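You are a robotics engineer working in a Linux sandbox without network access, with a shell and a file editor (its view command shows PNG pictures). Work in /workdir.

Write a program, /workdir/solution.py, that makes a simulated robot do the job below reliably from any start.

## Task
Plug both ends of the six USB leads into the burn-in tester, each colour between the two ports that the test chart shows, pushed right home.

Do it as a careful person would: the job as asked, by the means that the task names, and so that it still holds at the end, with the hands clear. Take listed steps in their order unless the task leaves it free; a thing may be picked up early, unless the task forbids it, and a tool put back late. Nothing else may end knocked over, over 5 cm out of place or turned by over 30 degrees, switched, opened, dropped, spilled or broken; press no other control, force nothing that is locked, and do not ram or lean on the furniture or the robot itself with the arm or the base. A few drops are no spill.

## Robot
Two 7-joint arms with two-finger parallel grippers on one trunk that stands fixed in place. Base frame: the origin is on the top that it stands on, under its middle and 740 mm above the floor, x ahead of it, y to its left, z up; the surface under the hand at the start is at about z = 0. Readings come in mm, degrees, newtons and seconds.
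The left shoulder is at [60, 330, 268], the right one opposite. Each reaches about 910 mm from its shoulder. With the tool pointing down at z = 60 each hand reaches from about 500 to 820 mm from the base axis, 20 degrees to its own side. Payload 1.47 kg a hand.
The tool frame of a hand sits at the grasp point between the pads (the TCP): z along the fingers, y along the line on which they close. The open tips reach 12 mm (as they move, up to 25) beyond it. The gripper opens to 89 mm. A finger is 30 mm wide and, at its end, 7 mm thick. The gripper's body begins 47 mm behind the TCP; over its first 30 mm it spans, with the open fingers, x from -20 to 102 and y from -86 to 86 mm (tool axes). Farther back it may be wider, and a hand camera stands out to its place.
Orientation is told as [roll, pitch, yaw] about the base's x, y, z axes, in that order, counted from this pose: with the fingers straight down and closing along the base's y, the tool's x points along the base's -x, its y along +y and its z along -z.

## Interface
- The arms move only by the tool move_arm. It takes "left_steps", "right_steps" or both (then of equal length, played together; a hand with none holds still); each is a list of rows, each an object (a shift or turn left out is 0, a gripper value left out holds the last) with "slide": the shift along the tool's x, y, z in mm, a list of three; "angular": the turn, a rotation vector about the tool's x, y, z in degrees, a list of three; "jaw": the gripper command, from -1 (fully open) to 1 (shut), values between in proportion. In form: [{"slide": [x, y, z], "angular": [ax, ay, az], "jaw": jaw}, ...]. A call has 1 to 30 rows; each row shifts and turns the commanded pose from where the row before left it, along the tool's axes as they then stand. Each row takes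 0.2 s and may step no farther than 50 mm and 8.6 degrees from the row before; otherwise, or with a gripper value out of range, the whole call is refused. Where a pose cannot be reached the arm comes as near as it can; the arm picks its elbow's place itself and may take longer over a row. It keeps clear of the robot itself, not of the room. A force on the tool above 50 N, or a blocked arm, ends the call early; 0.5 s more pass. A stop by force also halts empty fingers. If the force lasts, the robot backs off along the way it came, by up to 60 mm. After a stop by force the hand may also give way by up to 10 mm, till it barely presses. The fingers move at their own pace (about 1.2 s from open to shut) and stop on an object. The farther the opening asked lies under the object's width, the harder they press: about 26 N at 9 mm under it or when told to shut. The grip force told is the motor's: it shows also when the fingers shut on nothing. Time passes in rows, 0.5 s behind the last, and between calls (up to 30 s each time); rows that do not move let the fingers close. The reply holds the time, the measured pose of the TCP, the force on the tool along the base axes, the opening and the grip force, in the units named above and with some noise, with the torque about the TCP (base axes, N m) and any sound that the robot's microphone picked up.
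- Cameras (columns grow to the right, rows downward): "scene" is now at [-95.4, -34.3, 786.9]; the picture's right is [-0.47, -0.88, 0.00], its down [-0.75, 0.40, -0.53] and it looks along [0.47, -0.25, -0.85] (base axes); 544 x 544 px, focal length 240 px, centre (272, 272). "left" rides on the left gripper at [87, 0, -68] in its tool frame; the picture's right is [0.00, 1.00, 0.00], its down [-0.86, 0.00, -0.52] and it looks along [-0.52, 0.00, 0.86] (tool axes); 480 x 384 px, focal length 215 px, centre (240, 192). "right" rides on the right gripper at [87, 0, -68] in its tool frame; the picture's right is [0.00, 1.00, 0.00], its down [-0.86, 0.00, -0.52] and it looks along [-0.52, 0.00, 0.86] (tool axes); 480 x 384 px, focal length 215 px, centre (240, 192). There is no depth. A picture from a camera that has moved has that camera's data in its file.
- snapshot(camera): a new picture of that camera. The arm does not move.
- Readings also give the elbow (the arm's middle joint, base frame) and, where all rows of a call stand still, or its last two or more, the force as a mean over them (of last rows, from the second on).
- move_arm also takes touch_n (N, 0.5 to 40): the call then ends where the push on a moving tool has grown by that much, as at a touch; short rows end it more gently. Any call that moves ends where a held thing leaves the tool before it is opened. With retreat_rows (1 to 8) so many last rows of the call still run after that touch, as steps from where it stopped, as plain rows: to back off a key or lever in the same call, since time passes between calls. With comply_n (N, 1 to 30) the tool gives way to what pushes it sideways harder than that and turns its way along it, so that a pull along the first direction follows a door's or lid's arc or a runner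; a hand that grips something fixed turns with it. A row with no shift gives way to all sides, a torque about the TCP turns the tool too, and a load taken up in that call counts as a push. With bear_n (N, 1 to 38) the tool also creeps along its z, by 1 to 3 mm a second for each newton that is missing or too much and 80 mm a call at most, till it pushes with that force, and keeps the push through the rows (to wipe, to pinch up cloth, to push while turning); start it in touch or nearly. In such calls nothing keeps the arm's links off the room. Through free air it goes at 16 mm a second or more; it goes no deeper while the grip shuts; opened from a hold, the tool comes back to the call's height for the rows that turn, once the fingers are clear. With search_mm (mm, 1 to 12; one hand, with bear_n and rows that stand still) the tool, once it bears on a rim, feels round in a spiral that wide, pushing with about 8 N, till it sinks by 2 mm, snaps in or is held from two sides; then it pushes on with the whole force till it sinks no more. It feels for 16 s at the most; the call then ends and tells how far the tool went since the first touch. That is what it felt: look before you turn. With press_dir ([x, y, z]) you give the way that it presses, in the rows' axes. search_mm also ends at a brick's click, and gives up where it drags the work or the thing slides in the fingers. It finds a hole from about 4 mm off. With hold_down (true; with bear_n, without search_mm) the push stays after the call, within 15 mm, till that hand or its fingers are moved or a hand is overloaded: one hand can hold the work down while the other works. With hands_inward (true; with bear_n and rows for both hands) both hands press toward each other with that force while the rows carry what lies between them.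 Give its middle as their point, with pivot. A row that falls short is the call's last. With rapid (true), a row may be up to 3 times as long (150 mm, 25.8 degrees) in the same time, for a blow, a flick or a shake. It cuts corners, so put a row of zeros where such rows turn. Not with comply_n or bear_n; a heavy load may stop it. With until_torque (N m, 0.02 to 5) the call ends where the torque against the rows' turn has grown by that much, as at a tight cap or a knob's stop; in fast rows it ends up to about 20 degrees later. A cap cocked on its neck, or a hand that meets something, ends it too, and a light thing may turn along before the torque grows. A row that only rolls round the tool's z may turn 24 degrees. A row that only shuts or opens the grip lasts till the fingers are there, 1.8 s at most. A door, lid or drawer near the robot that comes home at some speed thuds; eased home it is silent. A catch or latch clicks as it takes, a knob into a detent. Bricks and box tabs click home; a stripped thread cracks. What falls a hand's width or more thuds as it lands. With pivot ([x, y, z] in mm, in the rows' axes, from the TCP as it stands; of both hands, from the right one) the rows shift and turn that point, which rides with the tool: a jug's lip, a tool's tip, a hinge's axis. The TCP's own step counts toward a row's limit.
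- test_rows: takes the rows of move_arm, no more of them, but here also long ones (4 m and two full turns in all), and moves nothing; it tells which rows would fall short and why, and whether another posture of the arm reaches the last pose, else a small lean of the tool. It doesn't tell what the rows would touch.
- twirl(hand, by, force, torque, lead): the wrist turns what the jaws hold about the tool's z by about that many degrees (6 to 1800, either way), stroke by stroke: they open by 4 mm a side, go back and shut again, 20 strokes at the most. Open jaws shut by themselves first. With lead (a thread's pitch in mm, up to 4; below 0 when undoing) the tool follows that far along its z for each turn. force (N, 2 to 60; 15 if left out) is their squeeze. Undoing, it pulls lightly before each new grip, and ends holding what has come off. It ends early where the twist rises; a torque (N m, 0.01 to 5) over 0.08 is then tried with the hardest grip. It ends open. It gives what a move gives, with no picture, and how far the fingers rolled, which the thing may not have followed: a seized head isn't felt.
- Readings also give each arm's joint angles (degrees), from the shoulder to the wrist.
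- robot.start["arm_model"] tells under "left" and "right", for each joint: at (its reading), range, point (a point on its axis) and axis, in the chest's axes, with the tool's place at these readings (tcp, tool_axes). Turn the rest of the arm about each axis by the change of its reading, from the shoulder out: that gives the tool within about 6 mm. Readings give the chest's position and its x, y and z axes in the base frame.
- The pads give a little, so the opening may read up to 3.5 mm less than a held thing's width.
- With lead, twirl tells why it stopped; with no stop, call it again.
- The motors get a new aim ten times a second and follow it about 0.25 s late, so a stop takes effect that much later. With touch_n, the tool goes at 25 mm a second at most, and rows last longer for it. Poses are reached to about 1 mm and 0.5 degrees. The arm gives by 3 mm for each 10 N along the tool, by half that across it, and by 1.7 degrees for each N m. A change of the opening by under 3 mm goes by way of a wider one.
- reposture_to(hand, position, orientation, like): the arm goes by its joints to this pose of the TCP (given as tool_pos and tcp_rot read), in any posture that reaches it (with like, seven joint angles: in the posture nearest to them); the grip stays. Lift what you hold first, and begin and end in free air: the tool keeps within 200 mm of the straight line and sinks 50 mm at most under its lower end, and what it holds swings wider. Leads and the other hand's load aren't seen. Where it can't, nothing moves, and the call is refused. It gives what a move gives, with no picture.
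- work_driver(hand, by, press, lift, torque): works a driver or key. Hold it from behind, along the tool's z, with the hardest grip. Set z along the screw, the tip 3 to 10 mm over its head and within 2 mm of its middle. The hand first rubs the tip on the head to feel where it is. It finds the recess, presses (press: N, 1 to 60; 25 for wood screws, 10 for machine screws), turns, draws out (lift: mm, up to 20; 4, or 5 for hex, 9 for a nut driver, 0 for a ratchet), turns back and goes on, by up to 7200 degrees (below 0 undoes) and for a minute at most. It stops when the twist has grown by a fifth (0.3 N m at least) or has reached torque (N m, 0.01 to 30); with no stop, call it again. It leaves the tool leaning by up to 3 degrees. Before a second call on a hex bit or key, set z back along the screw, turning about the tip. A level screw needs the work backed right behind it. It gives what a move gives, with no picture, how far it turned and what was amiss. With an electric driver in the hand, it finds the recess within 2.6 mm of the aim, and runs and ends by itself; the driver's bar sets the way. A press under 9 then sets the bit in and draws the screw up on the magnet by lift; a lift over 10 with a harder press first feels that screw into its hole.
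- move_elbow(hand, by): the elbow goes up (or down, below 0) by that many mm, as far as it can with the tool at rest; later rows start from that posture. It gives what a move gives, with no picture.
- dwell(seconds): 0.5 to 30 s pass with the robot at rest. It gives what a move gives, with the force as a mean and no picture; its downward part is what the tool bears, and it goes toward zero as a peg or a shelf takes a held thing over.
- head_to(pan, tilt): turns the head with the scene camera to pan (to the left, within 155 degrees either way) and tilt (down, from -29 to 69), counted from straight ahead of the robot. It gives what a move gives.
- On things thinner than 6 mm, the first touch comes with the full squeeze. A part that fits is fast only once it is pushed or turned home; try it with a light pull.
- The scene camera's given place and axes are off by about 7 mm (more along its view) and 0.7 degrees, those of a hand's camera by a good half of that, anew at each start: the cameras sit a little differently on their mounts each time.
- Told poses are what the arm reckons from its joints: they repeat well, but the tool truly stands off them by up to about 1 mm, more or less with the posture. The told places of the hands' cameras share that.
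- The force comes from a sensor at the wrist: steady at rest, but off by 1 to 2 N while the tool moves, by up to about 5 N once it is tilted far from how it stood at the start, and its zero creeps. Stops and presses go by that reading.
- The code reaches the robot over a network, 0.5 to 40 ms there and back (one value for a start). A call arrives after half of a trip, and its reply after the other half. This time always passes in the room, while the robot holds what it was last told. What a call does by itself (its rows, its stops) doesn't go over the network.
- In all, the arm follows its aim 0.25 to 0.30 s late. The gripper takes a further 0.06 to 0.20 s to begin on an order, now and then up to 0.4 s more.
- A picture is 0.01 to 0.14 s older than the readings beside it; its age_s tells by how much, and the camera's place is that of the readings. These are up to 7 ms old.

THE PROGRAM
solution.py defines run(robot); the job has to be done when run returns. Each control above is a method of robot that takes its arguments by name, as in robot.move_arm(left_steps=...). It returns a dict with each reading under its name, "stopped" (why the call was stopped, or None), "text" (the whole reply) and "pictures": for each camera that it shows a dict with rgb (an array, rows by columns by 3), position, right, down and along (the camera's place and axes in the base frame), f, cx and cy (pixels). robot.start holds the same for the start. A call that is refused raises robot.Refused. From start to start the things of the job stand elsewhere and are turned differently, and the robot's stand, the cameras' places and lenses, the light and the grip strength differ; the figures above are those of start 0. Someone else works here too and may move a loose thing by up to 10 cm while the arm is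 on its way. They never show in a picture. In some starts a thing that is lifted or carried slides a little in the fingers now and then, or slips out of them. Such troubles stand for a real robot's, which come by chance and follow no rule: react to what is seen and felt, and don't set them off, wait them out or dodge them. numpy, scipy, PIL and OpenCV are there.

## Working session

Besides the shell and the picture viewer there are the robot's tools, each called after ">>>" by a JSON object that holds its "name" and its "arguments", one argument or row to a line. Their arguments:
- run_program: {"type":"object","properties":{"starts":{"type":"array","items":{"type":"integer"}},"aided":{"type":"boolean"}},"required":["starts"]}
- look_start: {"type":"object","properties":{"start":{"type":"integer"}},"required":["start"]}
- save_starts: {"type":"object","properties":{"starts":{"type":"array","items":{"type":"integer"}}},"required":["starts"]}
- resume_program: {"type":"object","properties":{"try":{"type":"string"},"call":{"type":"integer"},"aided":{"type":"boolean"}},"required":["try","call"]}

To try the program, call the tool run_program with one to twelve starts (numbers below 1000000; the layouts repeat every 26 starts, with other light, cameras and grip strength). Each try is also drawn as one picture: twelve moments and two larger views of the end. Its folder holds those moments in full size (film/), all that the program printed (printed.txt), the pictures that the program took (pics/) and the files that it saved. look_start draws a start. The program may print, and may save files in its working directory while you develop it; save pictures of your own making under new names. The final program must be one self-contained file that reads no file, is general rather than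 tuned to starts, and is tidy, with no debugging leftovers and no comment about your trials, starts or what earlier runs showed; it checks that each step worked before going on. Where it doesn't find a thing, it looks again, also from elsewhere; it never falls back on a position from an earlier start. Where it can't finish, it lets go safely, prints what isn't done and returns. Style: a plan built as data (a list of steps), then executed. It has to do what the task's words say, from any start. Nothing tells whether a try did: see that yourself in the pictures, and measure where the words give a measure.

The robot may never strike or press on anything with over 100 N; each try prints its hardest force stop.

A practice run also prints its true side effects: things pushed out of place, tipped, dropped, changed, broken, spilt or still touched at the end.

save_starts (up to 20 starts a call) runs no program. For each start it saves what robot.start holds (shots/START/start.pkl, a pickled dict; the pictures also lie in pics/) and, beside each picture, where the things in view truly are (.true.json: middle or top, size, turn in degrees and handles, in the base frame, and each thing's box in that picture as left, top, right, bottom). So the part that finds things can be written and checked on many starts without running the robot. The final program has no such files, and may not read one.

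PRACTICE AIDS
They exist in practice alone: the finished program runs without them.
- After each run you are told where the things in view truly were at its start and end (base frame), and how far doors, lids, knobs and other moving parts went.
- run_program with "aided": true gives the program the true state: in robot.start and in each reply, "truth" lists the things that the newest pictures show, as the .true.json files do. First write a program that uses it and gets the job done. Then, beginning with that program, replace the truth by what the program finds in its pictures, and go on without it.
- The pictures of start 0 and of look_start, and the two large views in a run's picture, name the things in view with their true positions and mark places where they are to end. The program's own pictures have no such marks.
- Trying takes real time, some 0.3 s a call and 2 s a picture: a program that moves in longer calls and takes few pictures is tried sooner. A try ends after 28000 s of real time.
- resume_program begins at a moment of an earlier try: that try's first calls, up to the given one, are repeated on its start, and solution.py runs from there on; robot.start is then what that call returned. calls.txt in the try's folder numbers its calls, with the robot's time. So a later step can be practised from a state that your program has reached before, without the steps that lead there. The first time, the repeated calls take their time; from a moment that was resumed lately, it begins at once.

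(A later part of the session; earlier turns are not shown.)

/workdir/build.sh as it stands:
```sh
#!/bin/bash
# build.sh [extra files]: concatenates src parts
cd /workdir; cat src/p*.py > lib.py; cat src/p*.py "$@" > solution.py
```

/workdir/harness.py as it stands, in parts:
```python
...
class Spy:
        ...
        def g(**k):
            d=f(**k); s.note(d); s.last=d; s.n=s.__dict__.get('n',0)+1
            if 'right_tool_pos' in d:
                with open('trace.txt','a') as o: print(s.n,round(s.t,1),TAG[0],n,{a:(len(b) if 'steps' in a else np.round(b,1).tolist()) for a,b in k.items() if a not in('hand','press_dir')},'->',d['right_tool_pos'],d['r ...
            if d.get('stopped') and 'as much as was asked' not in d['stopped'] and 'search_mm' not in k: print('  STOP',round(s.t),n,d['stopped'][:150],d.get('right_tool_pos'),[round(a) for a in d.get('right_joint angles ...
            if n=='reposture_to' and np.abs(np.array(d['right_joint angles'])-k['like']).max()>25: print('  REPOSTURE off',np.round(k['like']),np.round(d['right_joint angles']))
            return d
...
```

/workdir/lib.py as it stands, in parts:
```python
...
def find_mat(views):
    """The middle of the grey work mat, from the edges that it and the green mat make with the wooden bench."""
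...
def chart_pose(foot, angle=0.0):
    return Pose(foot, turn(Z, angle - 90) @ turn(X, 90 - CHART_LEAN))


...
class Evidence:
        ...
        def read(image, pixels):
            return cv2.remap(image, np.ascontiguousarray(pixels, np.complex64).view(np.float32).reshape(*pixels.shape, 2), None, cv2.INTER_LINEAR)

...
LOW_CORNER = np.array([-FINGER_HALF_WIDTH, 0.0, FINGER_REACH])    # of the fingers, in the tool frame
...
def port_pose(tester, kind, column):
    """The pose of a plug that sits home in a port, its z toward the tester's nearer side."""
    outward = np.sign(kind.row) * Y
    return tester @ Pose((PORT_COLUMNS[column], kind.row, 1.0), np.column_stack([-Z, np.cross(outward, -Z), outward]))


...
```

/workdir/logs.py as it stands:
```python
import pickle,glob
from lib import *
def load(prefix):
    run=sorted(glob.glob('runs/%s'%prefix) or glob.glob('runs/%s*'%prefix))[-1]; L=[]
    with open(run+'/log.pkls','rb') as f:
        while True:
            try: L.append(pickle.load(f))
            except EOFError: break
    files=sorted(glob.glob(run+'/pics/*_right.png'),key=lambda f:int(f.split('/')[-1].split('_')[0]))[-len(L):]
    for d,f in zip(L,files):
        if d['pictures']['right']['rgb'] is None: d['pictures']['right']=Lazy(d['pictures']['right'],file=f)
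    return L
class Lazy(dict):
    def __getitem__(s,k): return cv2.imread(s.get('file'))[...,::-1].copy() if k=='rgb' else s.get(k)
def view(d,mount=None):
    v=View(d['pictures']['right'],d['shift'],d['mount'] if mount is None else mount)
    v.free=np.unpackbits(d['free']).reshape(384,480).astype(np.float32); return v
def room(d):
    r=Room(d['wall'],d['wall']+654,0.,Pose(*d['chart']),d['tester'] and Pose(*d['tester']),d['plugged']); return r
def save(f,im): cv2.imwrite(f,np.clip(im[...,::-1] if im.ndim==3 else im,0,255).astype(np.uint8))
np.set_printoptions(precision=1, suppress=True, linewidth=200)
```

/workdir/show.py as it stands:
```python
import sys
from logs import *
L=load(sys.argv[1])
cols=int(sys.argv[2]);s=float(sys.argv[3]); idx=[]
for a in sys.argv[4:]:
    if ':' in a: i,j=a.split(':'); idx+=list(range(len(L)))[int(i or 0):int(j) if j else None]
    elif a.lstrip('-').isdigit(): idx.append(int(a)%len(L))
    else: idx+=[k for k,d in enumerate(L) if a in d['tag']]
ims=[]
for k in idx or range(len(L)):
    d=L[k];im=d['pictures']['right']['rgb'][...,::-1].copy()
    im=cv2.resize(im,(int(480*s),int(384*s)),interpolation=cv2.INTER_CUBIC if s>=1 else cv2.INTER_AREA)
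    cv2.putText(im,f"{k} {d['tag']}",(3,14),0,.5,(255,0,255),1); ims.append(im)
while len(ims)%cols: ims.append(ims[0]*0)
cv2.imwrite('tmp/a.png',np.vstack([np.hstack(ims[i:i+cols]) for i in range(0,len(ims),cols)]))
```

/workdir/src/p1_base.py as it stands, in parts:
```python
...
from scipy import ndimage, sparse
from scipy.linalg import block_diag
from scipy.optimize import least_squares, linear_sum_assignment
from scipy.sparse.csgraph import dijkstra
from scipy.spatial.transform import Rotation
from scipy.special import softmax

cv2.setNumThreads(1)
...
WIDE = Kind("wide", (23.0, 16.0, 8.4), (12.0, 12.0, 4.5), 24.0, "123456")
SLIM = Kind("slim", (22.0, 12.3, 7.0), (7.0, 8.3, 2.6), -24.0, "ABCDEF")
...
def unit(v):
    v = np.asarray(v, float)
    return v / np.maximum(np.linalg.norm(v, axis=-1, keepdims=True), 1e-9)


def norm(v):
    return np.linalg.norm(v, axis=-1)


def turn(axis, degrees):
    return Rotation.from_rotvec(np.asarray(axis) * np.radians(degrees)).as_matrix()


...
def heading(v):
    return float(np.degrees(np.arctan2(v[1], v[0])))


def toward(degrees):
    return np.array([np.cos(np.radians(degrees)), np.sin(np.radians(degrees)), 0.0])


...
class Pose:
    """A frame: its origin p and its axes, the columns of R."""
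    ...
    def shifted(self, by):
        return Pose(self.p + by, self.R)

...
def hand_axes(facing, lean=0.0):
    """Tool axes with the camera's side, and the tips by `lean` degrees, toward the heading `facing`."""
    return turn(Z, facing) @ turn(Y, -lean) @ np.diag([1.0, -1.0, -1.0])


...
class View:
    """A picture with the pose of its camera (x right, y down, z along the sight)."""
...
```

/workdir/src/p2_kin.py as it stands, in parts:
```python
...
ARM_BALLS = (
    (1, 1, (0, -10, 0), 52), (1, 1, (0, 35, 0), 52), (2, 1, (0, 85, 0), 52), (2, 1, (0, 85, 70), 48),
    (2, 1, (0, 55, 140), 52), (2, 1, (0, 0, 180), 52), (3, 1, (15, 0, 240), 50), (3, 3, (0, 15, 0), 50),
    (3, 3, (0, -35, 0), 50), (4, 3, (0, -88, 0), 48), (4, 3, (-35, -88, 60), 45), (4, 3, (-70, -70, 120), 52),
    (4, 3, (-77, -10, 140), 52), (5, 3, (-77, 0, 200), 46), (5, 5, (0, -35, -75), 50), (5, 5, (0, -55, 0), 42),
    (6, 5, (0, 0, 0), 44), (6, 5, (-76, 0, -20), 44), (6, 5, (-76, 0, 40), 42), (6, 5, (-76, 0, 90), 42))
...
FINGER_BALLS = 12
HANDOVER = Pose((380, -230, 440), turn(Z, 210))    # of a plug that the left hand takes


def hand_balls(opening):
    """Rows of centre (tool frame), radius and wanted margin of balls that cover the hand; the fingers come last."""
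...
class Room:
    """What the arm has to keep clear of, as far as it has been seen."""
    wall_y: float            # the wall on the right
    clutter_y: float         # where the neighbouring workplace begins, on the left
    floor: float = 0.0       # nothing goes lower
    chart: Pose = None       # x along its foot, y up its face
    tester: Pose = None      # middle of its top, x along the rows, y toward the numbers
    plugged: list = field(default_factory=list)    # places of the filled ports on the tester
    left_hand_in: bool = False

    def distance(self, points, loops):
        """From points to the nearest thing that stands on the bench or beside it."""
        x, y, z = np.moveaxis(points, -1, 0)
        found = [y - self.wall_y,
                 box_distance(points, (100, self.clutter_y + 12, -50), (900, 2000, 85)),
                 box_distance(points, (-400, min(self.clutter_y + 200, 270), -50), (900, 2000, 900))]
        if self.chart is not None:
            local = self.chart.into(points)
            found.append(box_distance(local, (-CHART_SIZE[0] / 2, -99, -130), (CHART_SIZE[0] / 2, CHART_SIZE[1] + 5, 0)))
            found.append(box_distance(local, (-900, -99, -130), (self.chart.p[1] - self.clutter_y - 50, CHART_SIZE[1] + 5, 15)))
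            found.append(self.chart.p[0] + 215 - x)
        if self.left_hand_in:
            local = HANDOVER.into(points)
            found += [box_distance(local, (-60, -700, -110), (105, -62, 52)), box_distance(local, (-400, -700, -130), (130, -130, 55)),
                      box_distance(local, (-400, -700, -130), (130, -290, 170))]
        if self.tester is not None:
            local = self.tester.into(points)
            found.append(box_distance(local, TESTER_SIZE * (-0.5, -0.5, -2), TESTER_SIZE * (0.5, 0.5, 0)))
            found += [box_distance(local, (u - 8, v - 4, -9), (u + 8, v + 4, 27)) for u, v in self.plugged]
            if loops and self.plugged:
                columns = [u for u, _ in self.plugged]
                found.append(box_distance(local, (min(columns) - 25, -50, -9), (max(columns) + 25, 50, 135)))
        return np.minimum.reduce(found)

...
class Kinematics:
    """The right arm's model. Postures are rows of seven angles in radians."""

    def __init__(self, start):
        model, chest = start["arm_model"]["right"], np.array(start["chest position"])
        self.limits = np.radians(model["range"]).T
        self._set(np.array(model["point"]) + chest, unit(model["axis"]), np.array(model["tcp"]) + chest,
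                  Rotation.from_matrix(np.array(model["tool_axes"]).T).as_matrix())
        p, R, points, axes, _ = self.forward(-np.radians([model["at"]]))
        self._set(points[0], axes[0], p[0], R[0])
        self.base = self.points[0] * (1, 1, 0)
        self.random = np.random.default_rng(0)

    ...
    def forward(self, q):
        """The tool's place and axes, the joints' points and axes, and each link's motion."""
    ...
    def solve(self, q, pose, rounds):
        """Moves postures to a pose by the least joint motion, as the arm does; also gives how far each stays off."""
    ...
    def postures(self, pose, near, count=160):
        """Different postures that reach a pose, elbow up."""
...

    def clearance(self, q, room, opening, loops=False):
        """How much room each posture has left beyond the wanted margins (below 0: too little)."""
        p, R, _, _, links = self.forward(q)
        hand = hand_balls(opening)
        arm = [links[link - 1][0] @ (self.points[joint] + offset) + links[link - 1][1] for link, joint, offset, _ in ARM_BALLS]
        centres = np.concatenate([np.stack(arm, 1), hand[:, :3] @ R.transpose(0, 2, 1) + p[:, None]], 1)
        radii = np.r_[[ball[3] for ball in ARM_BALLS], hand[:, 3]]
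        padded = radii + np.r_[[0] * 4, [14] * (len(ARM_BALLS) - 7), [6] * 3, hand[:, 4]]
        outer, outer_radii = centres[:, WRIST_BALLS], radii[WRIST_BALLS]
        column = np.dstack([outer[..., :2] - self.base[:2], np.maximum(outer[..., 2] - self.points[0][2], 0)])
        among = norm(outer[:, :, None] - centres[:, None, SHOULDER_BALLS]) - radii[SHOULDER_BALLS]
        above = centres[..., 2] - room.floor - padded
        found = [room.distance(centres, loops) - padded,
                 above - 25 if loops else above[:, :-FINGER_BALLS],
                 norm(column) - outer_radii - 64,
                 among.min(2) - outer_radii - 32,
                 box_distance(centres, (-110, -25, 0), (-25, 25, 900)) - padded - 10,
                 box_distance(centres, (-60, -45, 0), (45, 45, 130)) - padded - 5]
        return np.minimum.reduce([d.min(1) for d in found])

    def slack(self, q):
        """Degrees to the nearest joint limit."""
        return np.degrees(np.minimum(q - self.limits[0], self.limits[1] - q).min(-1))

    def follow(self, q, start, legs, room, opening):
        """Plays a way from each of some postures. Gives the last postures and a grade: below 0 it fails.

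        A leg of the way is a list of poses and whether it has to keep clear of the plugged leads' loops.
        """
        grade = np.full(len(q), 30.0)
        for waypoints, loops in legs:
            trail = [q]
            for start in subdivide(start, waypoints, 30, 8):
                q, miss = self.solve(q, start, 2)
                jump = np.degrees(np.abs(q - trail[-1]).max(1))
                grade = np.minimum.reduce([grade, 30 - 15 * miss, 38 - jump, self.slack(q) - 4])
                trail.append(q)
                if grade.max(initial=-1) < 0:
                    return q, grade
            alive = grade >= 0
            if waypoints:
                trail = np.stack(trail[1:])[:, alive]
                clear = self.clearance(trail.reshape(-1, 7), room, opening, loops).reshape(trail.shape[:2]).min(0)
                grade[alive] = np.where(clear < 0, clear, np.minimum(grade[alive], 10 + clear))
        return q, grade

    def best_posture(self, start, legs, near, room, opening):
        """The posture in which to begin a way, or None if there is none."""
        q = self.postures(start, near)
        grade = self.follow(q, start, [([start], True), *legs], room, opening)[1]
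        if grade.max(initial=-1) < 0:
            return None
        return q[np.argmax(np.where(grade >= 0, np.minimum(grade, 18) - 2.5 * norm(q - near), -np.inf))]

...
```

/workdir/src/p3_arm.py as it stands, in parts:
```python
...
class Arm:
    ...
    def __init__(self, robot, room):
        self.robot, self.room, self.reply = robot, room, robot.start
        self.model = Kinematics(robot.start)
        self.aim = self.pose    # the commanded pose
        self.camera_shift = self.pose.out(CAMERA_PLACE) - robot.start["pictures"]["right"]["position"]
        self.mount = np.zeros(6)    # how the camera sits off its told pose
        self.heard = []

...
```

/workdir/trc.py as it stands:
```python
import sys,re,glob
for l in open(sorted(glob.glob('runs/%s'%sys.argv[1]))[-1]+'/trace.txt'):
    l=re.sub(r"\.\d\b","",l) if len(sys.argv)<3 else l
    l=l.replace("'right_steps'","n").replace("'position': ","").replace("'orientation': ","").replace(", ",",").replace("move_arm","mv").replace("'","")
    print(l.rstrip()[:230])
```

>>> {"name": "run_program", "arguments": {
  "starts": [1,10],
  "aided": true
}}

```text
start 1: the program ran to its end; ended at 104 s after 75 calls; force stops 0; side effects: lt yellow c is still touched; picture: runs/015_start1/film.png
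truly, at the start (base frame, mm): red usb lead middle [319.0, -153.0, 2.0]; red wide plug middle [460.0, -132.0, 4.0], turned -81.0 degrees; red slim plug middle [182.0, -174.0, 4.0], turned -81.0 degrees; yellow usb lead middle [454.0, -509.0, 2.0]; yellow wide plug middle [594.0, -532.0, 4.0], turned -100.0 degrees; yellow slim plug middle [315.0, -492.0, 4.0], turned -94.0 degrees; green usb lead middle [286.0, -76.0, 2.0]; green wide plug middle [424.0, -41.0, 4.0], turned -76.0 degrees; green slim plug middle [151.0, -109.0, 4.0], turned -76.0 degrees; blue usb lead middle [445.0, -587.0, 2.0]; blue wide plug middle [587.0, -574.0, 4.0], turned -84.0 degrees; blue slim plug middle [306.0, -601.0, 4.0], turned -84.0 degrees; white usb lead middle [396.0, -109.0, 2.0]; white wide plug middle [539.0, -106.0, 4.0], turned -89.0 degrees; white slim plug middle [257.0, -112.0, 4.0], turned -89.0 degrees; black usb lead middle [376.0, -458.0, 2.0]
truly, at the end (base frame, mm): red usb lead middle [319.0, -153.0, 2.0]; red wide plug middle [460.0, -132.0, 4.0], turned -81.0 degrees; red slim plug middle [182.0, -174.0, 4.0], turned -81.0 degrees; yellow usb lead middle [422.0, -208.0, 380.0]; yellow wide plug middle [430.0, -205.0, 239.0], turned -64.0 degrees; yellow slim plug middle [383.0, -229.0, 445.0], turned -60.0 degrees; green usb lead middle [286.0, -76.0, 2.0]; green wide plug middle [424.0, -41.0, 4.0], turned -76.0 degrees; green slim plug middle [151.0, -109.0, 4.0], turned -76.0 degrees; blue usb lead middle [445.0, -587.0, 2.0]; blue wide plug middle [587.0, -574.0, 4.0], turned -84.0 degrees; blue slim plug middle [306.0, -601.0, 4.0], turned -84.0 degrees; white usb lead middle [396.0, -109.0, 2.0]; white wide plug middle [539.0, -106.0, 4.0], turned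 -89.0 degrees; white slim plug middle [257.0, -112.0, 4.0], turned -89.0 degrees; black usb lead middle [376.0, -458.0, 2.0]
  REPOSTURE off [-18.  -7.   1. 148.   4. -52. -92.] [-56. -22.  17. 118.   6.  83. 139.]
SURVEY 36
yellow [ 308.5 -492.8    2.9] head 175 dip -0 roll 0 0.68 call 47
  pick no 0 w 12.5 dz 0.7
  REPOSTURE off [ 62.  -7.   1. 148.   4. -52. -92.] [ 107.   43. -132.   92.   35.  116.  132.]
  REPOSTURE off [-18.  -7.   1. 148.   4. -52. -92.] [  91.   34. -111.   72.   20.  132.  136.]
  regrip 6.7 [-0.1  0.6 -0.7] 12.5 [0.1 0.9 0.4] call 75
  NOWAY the arm cannot get there arm.go(way[0],then=way[1:],height=420); arm.rest(1); b.robot

start 10: the program crashed; ended at 161 s after 113 calls; force stops 0; side effects: none; picture: runs/015_start10/film.png
truly, at the start (base frame, mm): red usb lead middle [326.0, -16.0, 2.0]; red wide plug middle [468.0, -19.0, 4.0], turned -88.0 degrees; red slim plug middle [189.0, 4.0, 4.0], turned -101.0 degrees; yellow usb lead middle [300.0, -389.0, 2.0]; yellow wide plug middle [442.0, -397.0, 4.0], turned -94.0 degrees; green usb lead middle [350.0, 65.0, 2.0]; green wide plug middle [492.0, 79.0, 4.0], turned -84.0 degrees; green slim plug middle [211.0, 51.0, 4.0], turned -84.0 degrees; blue usb lead middle [382.0, -434.0, 2.0]; blue wide plug middle [525.0, -435.0, 4.0], turned -90.0 degrees; white usb lead middle [393.0, -6.0, 3.0]; white wide plug middle [535.0, 1.0, 4.0], turned -90.0 degrees; white slim plug middle [258.0, -35.0, 4.0], turned -71.0 degrees; black usb lead middle [443.0, -379.0, 2.0]; black wide plug middle [584.0, -394.0, 4.0], turned -96.0 degrees; black slim plug middle [304.0, -365.0, 4.0], turned -96.0 degrees
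truly, at the end (base frame, mm): red usb lead middle [326.0, -17.0, 2.0]; red wide plug middle [467.0, -19.0, 4.0], turned -85.0 degrees; red slim plug middle [189.0, 4.0, 4.0], turned -101.0 degrees; yellow usb lead middle [300.0, -389.0, 2.0]; yellow wide plug middle [442.0, -397.0, 4.0], turned -94.0 degrees; green usb lead middle [350.0, 65.0, 2.0]; green wide plug middle [492.0, 79.0, 4.0], turned -84.0 degrees; green slim plug middle [211.0, 51.0, 4.0], turned -84.0 degrees; blue usb lead middle [382.0, -434.0, 2.0]; blue wide plug middle [525.0, -435.0, 4.0], turned -90.0 degrees; white usb lead middle [409.0, -199.0, 59.0]; white wide plug middle [496.0, -178.0, 4.0], turned 65.0 degrees; white slim plug middle [375.0, -280.0, 58.0], turned -57.0 degrees; black usb lead middle [443.0, -379.0, 2.0]; black wide plug middle [584.0, -394.0, 4.0], turned -96.0 degrees; black slim plug middle [304.0, -365.0, 4.0], turned -96.0 degrees
  REPOSTURE off [-18.  -7.   1. 148.   4. -52. -92.] [-59. -27.  44. 123.  19.  77. 158.]
SURVEY 50
yellow [ 153.8 -379.4    2.7] head 176 dip -0 roll 0 0.64 call 59
  NOWAY no grasp held=pick(b,plug,SLIM,[plug@Pose((-24,0,23),hand_axes(f)) fo
white [250.9 -36.8   3.3] head -161 dip 1 roll 0 0.59 call 69
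  pick no 0 w 12.2 dz 3.8
  REPOSTURE off [ 62.  -7.   1. 148.   4. -52. -92.] [-70. -40.  48.  92.  32. 114. 135.]
  REPOSTURE off [-18.  -7.   1. 148.   4. -52. -92.] [-85. -30.  71.  73.  17. 130. 140.]
  regrip 7.1 [-0.1 -0.2 -1. ] 12.2 [ 0.2 -1.  -0.1] call 99
  hang [  52.6    1.8 -196.4] 4
  insert -2.0 4.3 6.3 [] off [ 0.4 -5.2]
Traceback (most recent call last):
  File "solution.py", line 1257, in run
    try: one(b,c,leads[c],D)
         ~~~^^^^^^^^^^^^^^^^
  File "solution.py", line 1243, in one
    insert(b,c,SLIM,held); TAG[0]=c+' wide'
    ~~~~~~^^^^^^^^^^^^^^^
  File "solution.py", line 1232, in insert
    arm.shift(-25*arm.aim.R[:,2]+25*port.R[:,2]+10*Z,mm=15); arm.look(); arm.shift(150*Z+10*port.R[:,2]); arm.aim=arm.pose
    ~~~~~~~~~^^^^^^^^^^^^^^^^^^^^^^^^^^^^^^^^^^^^^^^^^^^^^^
  File "solution.py", line 472, in shift
    return self.move(self.aim.shifted(by), **options)
           ~~~~~~~~~^^^^^^^^^^^^^^^^^^^^^^^^^^^^^^^^^
  File "solution.py", line 468, in move
    raise Trouble(f"the arm fell short of its way ({stopped or 'out of reach'})")
<run_path>.Trouble: the arm fell short of its way (out of reach)
```

```bash
cd /workdir && python3 trc.py 015_start10 x | tail -12 | cut -c1-330; python3 show.py 015_start10 4 1 -- -8:  2>/dev/null || python3 show.py 015_start10 4 1 -8:
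```

```text
98 139.2 white slim reposture_to {[551.4,494.5,440.0],[-90.0,0.0,110.0],like: [-18.0,-7.0,1.0,148.0,4.0,-52.0,-92.0]} -> [385.1,-227.1,479.0] [-0.1,19.9,29.9] q [-85,-30,71,73,17,130,140] F [0.0,-1.1,0.0] w 12.2
100 140.3 white slim mv {n: 2} -> [385.1,-227.2,479.0] [-0.1,19.9,29.9] q [-85,-30,71,73,17,130,140] F [-0.14,-0.94,-0.11] w 12.2
101 141.5 white slim reposture_to {[448.6,-231.5,439.3],[-0.0,9.9,33.1],like: [-61.3,-8.1,70.0,83.0,3.6,108.8,155.8]} -> [448.8,-231.3,439.1] [0.0,10.1,32.9] q [-62,-8,71,83,4,109,156] F [-0.1,-0.4,0.0] w 12.2
102 142.7 white slim mv {n: 3} -> [448.6,-231.4,439.1] [0.0,10.1,32.9] q [-62,-8,71,83,4,109,156] F [-0.11,-0.53,-0.1] w 12.2
103 144.2 white slim dwell {seconds: 1} -> [448.6,-231.4,439.1] [0.0,10.1,32.9] q [-62,-8,71,83,4,109,156] F [-0.19,-0.58,-0.16] w 12.2
105 149.8 white slim mv {n: 25} -> [362.4,-288.0,137.5] [-0.3,-9.8,33.2] q [-33,-41,41,162,42,49,122] F [-0.3,-0.2,0.0] w 12.2
106 151.1 white slim mv {n: 4} -> [362.2,-287.8,97.9] [-0.3,-9.7,33.1] q [-33,-32,46,165,45,38,120] F [0.07,-0.34,0.18] w 12.2
108 152.3 white slim mv {n: 5,touch_n: 4} -> [362.7,-287.7,95.6] [-0.3,-9.7,33.2] q [-33,-32,46,165,46,38,120] F [-0.7,0.3,0.9] w 12.2  stopped in row 4 (right hand): the force on the tool changed by as much as was asked; the comm
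109 156.0 white slim mv {n: 3,bear_n: 12,search_mm: 4} -> [362.5,-287.3,89.1] [-0.4,-10.7,33.1] q [-32,-30,46,166,48,35,119] F [-1.67,0.19,7.69] w 12.2 snap stopped in row 3 (right hand): it sank and bears again,or is held from tw
110 157.7 white slim mv {n: 6,bear_n: 22} -> [365.5,-285.8,86.8] [-0.5,-11.6,33.3] q [-32,-29,46,166,49,33,118] F [-6.05,1.45,18.54] w 12.2
112 159.5 white slim mv {n: 1} -> [365.0,-285.9,87.0] [-0.5,-11.7,33.3] q [-32,-29,46,166,49,33,118] F [-0.53,-0.07,0.2] w 21.8
113 160.9 white slim mv {n: 4} -> [337.8,-303.2,112.7] [-0.5,-10.7,33.3] q [-30,-43,39,169,45,45,118] F [-0.4,-0.1,0.0] w 21.8
```

View /workdir/tmp/a.png

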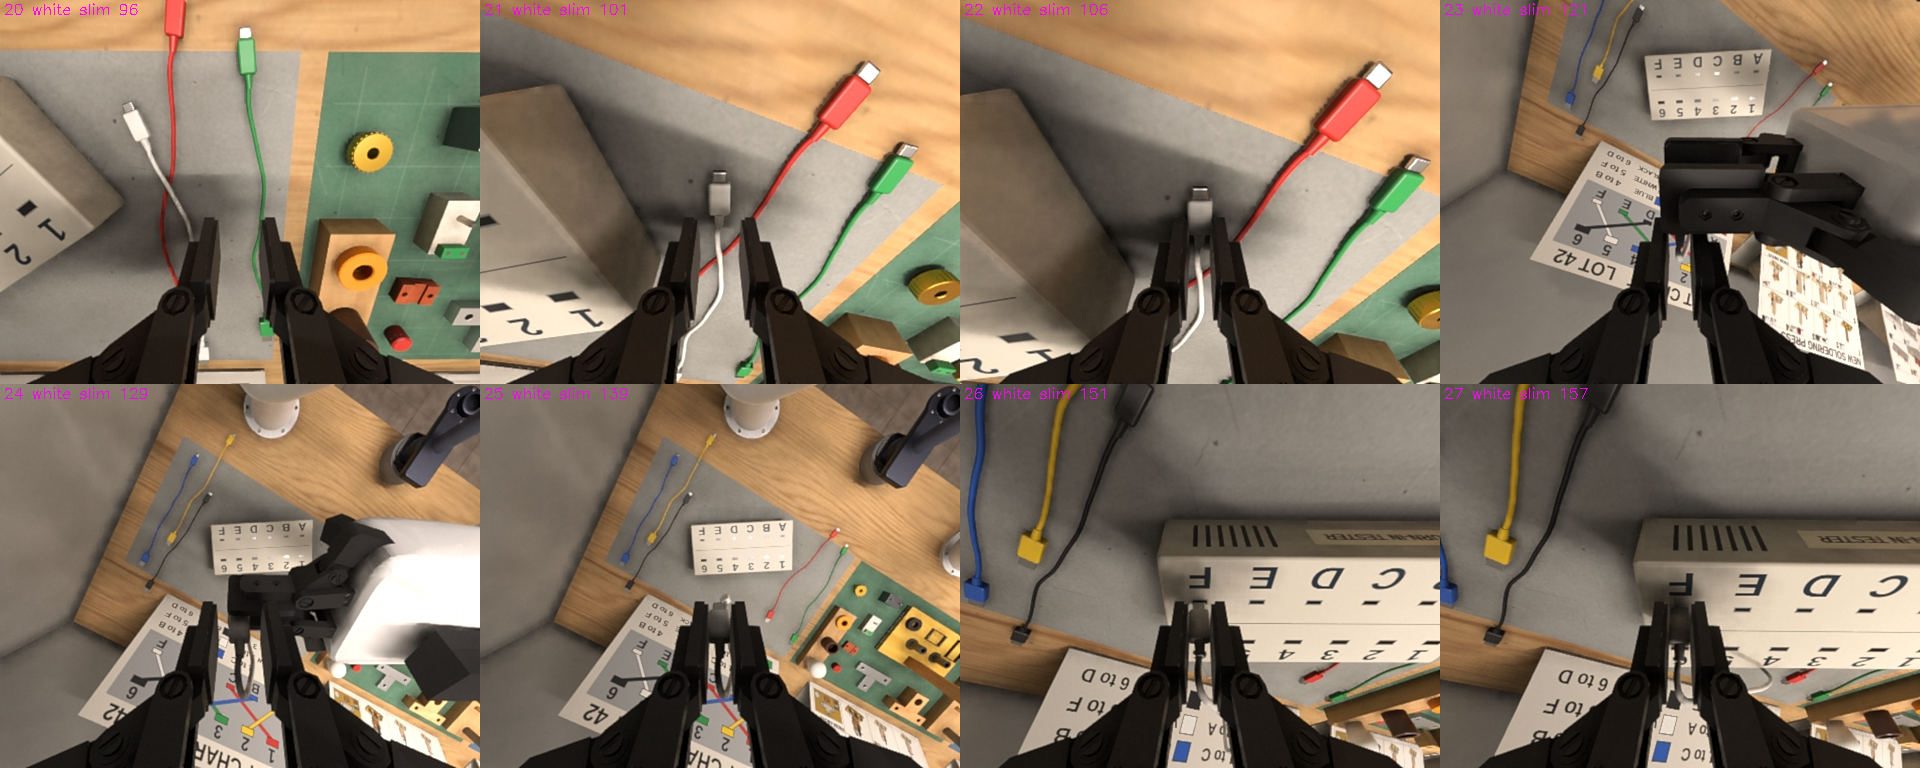

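View /workdir/runs/015_start10/film.png

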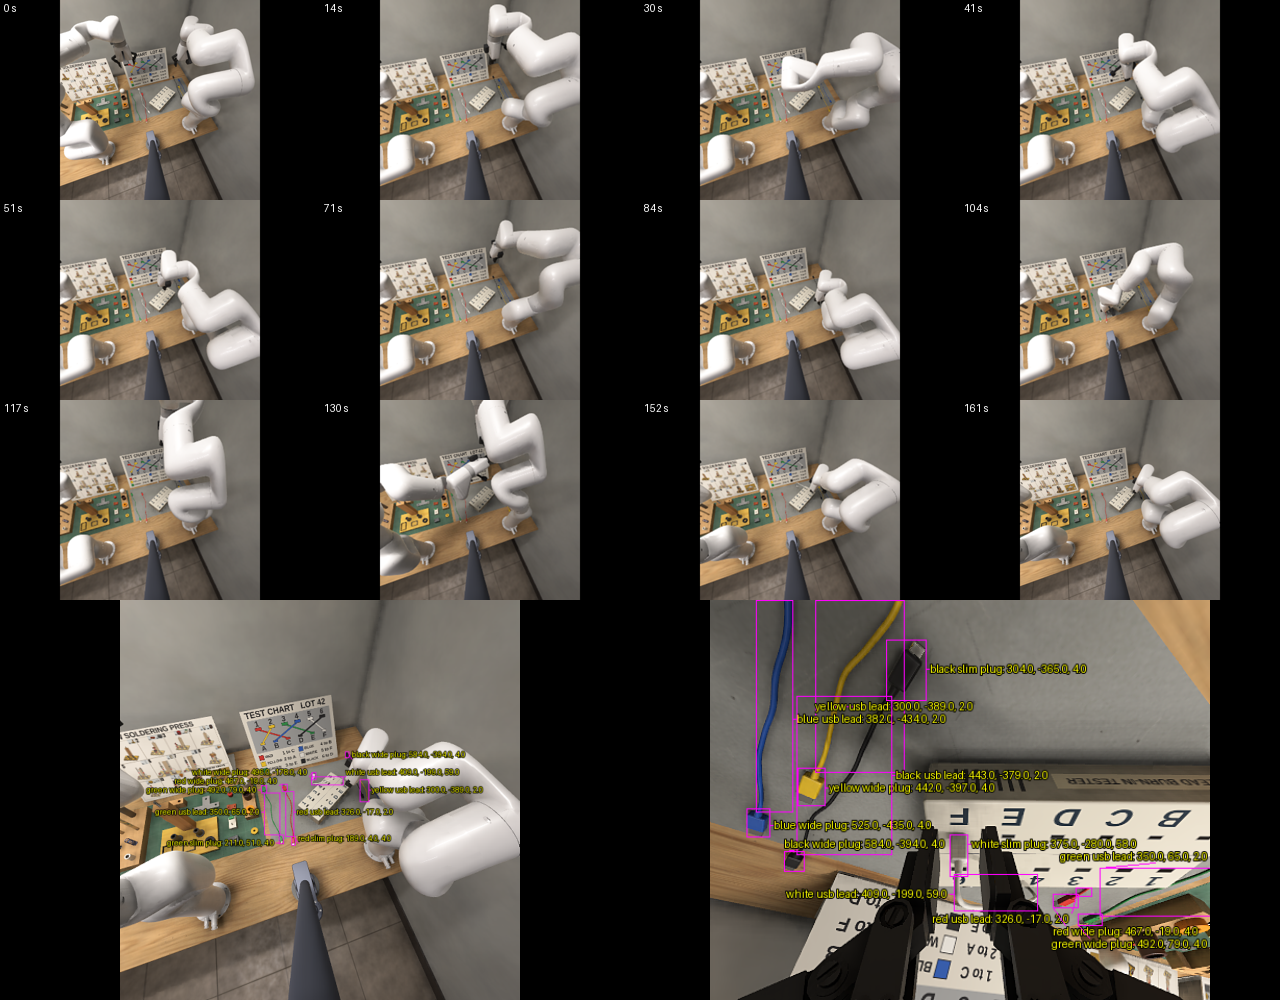

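```bash
cd /workdir
cp src/p2_kin.py tmp/p2_old.py; cp src/p3_arm.py tmp/p3_old.py
python3 - <<'EOF'
s=open('src/p2_kin.py').read()
s=s.replace('''HANDOVER = Pose((380, -230, 440), turn(Z, 210))    # of a plug that the left hand takes
''','')
s=s.replace("    left_hand_in: bool = False\n","    other_arm: tuple = None  # centres and radii of its balls, while it is near\n")
a=s.index("        if self.left_hand_in:"); b=s.index("        if self.tester is not None:\n            local = self.tester.into")
s=s[:a]+s[b:]
s=s.replace('''    """The right arm's model. Postures are rows of seven angles in radians."""

    def __init__(self, start):
        model, chest = start["arm_model"]["right"], np.array(start["chest position"])''','''    """An arm's model. Postures are rows of seven angles in radians."""

    def __init__(self, start, side):
        model, chest = start["arm_model"][side], np.array(start["chest position"])''')
a=s.index("    def clearance("); b=s.index("        padded = radii")
s=s[:a]+'''    def balls(self, q, opening):
        """The centres, for each posture, and the radii of the balls that cover arm and hand."""
        p, R, _, _, links = self.forward(q)
        hand = hand_balls(opening)
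        arm = [links[link - 1][0] @ (self.points[joint] + offset) + links[link - 1][1] for link, joint, offset, _ in ARM_BALLS]
        centres = np.concatenate([np.stack(arm, 1), hand[:, :3] @ R.transpose(0, 2, 1) + p[:, None]], 1)
        return centres, np.r_[[ball[3] for ball in ARM_BALLS], hand[:, 3]]

    def clearance(self, q, room, opening, loops=False):
        """How much room each posture has left beyond the wanted margins (below 0: too little)."""
        centres, radii = self.balls(q, opening)
'''+s[b:].replace("[6] * 3, hand[:, 4]]","[6] * 3, hand_balls(opening)[:, 4]]")
s=s.replace('''        return np.minimum.reduce([d.min(1) for d in found])
''','''        if room.other_arm is not None:
            between = cdist(centres.reshape(-1, 3), room.other_arm[0]).reshape(*centres.shape[:2], -1) - room.other_arm[1] - padded[:, None]
            between[:, -FINGER_BALLS:, -FINGER_BALLS:] += 20
            found.append(between.min(2) - (8 if loops else 0))
        return np.minimum.reduce([d.min(1) for d in found])
''')
s=s.replace('''    def slack(self, q):''','''    def swivel(self, q):
        """How far the elbow stands out to the side."""
        points = self.forward(q)[2] - self.base
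        return np.abs((points[:, 3] * unit(np.cross(points[:, 5], Z))).sum(1))

    def slack(self, q):''')
s=s.replace('''np.minimum(grade[alive], 10 + clear))
''','''np.minimum(grade[alive], 8 + clear))
                grade = np.minimum(grade, 30 - self.swivel(q) / 11)
''')
s=s.replace("np.minimum(grade, 18) - 2.5 * norm(q - near)","np.minimum(grade, 22) - 1.2 * norm(q - near)")
open('src/p2_kin.py','w').write(s)
s=open('src/p1_base.py').read()
s=s.replace("from scipy.linalg import block_diag\n","").replace("from scipy.special import softmax\n","").replace("from scipy.spatial.transform","from scipy.spatial.distance import cdist\nfrom scipy.spatial.transform")
open('src/p1_base.py','w').write(s)
EOF
sed -i 's/Kinematics(robot.start)/Kinematics(robot.start, "right")/' src/p3_arm.py; ./build.sh
cat > t_g.py <<'EOF'
from logs import *
import sys
from multiprocessing import Pool
TS={0:(344,-332,-91),1:(352,-297,-58),2:(414,-199,-105),3:(402,-368,-91),4:(246,-449,-90),5:(396,-334,-74),8:(266,-314,-87),9:(285,-163,-93),10:(342,-187,-57),11:(401,-240,-113),20:(352,-428,-95)}
G=Pose((10.5,-16.7,0),np.column_stack([X,-Z,Y]))
def hold(a,back,under): ax=hand_axes(0,90-a); return Pose((-back,0,under)-ax@LOW_CORNER,ax)
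def job(s):
    st=pickle.load(open('shots/%d/start.pkl'%s,'rb')); mat=find_mat([View(p) for p in st['pictures'].values()])[0]
    T=Pose((*TS[s][:2],50),turn(Z,TS[s][2])); R=Room(mat[1]-347,mat[1]+307,0.,chart_pose(mat+185*X),T,[])
    KR,KL=Kinematics(st,'right'),Kinematics(st,'left'); q0=np.radians([0,0,0,120,0,50,0]); az=heading(T.p-KL.base); out=[s]
    def L(z,dip,back=0):
        P=Pose(T.p*(1,1,0)+z*Z,turn(Z,az-90)@turn(Y,dip)); q,m=KL.solve(np.radians([[-az,0,0,135,0,-50,-90-dip]]),P@G@Pose((0,0,-back)),15)
        c,r=KL.balls(q,7.); R.other_arm=(c[0],r); return P,np.degrees(q[0]).round().astype(int)
    def best(way,op=22.):
        q=KR.postures(way[0],q0,200); g=KR.follow(q,way[0],[(way,False)],R,op)[1]; return int(g.max(initial=-99))
    out+=[L(440,0,90)[1][[1,3,5]].tolist(),L(245,50)[1][[1,3,5]].tolist()]
    P,_=L(440,0); out+=['give',best([P@Pose((-24,0,22),hand_axes(0,0))]),best([P@Pose((-24,0,22),hand_axes(180,0))])]
    for z in (440,390):
        P,_=L(z,50); W=Pose(P.p+55*toward(az+90)-210*Z,turn(Z,az+90)@turn(Y,90))
        out+=['hang',[best([W.shifted(30*W.R[:,2])@hold(a,17,-7),W@hold(a,17,-7)],28.) for a in (20,30)]]
    P,_=L(245,50)
    out+=['wide',[[best([port_pose(T,WIDE,c).shifted(k*(30*Z+15*T.R[:,1]))@hold(a,17,-7) for k in (1,0)]) for c in (0,2,5)] for a in (20,30)]]
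    out+=['slim',[[best([P.shifted(25*Z)@hold(a,14,-5),P@hold(a,14,-5)]) for a in (10,20)]]]
    R.other_arm=None
    out+=[[[best([P@hold(a,14,-5)]+[port_pose(T,SLIM,c).shifted(k*(30*Z-15*T.R[:,1]))@hold(a,14,-5) for k in (1,0)],12.) for c in (0,2,5)] for a in (3,10,20)]]
    return out
for o in Pool(2).map(job,TS): print(*o)
EOF
export OMP_NUM_THREADS=1 OPENBLAS_NUM_THREADS=1; time python3 t_g.py | tr -d ,
```

```text
0 [4 132 -46] [45 111 -65] give 22 22 hang [29 29] hang [29 29] wide [[14 14 14] [10 10 10]] slim [[21 21]] [[8 7 9] [5 0 3] [1 -68 1]]
1 [-1 138 -47] [41 118 -69] give 22 22 hang [29 29] hang [29 29] wide [[-16 15 14] [10 10 10]] slim [[20 19]] [[5 8 19] [0 0 15] [-3 -2 11]]
2 [-11 149 -48] [36 130 -76] give 21 22 hang [29 27] hang [29 28] wide [[14 14 14] [10 10 10]] slim [[19 19]] [[-5 0 5] [3 -1 0] [-28 -54 -3]]
3 [14 119 -43] [52 95 -57] give 22 22 hang [29 29] hang [29 29] wide [[14 14 14] [10 10 10]] slim [[22 24]] [[12 16 19] [10 11 15] [3 0 10]]
4 [18 114 -41] [56 88 -54] give 22 22 hang [25 26] hang [22 26] wide [[14 14 14] [10 10 10]] slim [[18 19]] [[-33 0 9] [-27 3 8] [0 -3 6]]
5 [8 127 -45] [48 104 -62] give 22 22 hang [29 29] hang [29 29] wide [[14 14 14] [10 10 10]] slim [[22 23]] [[12 14 19] [7 10 16] [0 0 11]]
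8 [-4 141 -47] [40 121 -71] give 19 22 hang [29 29] hang [29 29] wide [[14 14 14] [10 10 10]] slim [[18 17]] [[0 0 0] [-2 -99 -3] [-8 -1 -18]]
9 [-33 166 -43] [29 149 -88] give 13 22 hang [29 29] hang [29 29] wide [[14 14 14] [10 10 10]] slim [[14 13]] [[-15 0 0] [-8 -49 -2] [-18 0 -5]]
10 [-21 158 -47] [32 140 -82] give 17 22 hang [29 29] hang [29 29] wide [[-11 14 14] [10 10 10]] slim [[17 16]] [[4 5 16] [-1 7 12] [0 0 2]]
11 [-6 143 -48] [39 124 -72] give 22 22 hang [29 29] hang [29 29] wide [[14 14 14] [10 10 10]] slim [[20 20]] [[12 0 0] [7 -2 -2] [3 -22 0]]
20 [20 111 -40] [58 84 -52] give 22 22 hang [29 29] hang [29 29] wide [[14 14 14] [10 10 10]] slim [[24 26]] [[8 10 17] [4 4 13] [0 2 8]]
real	0m6.197s
user	0m10.390s
sys	0m0.298s
```

```bash
cd /workdir && ls && wc -l src/*.py
```

```text
an.py
build.sh
dev.py
exp.py
harness.py
kin.py
layouts.py
lib.py
logs.py
mkstate.py
mont.py
pics
runs
shots
show.py
solution.py
src
start0
state.py
t_cal.py
t_crop.py
t_crop2.py
t_dims.py
t_feas.py
t_g.py
t_leads.py
t_like.py
t_plug.py
t_room.py
t_tester.py
tmp
trc.py
truth.py
  182 src/p1_base.py
  218 src/p2_kin.py
  190 src/p3_arm.py
  133 src/p4_tester.py
   63 src/p5_room.py
  118 src/p6a_leads.py
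  134 src/p6b_plugs.py
   96 src/p7_survey.py
   31 src/p8_skills.py
 1165 total
```

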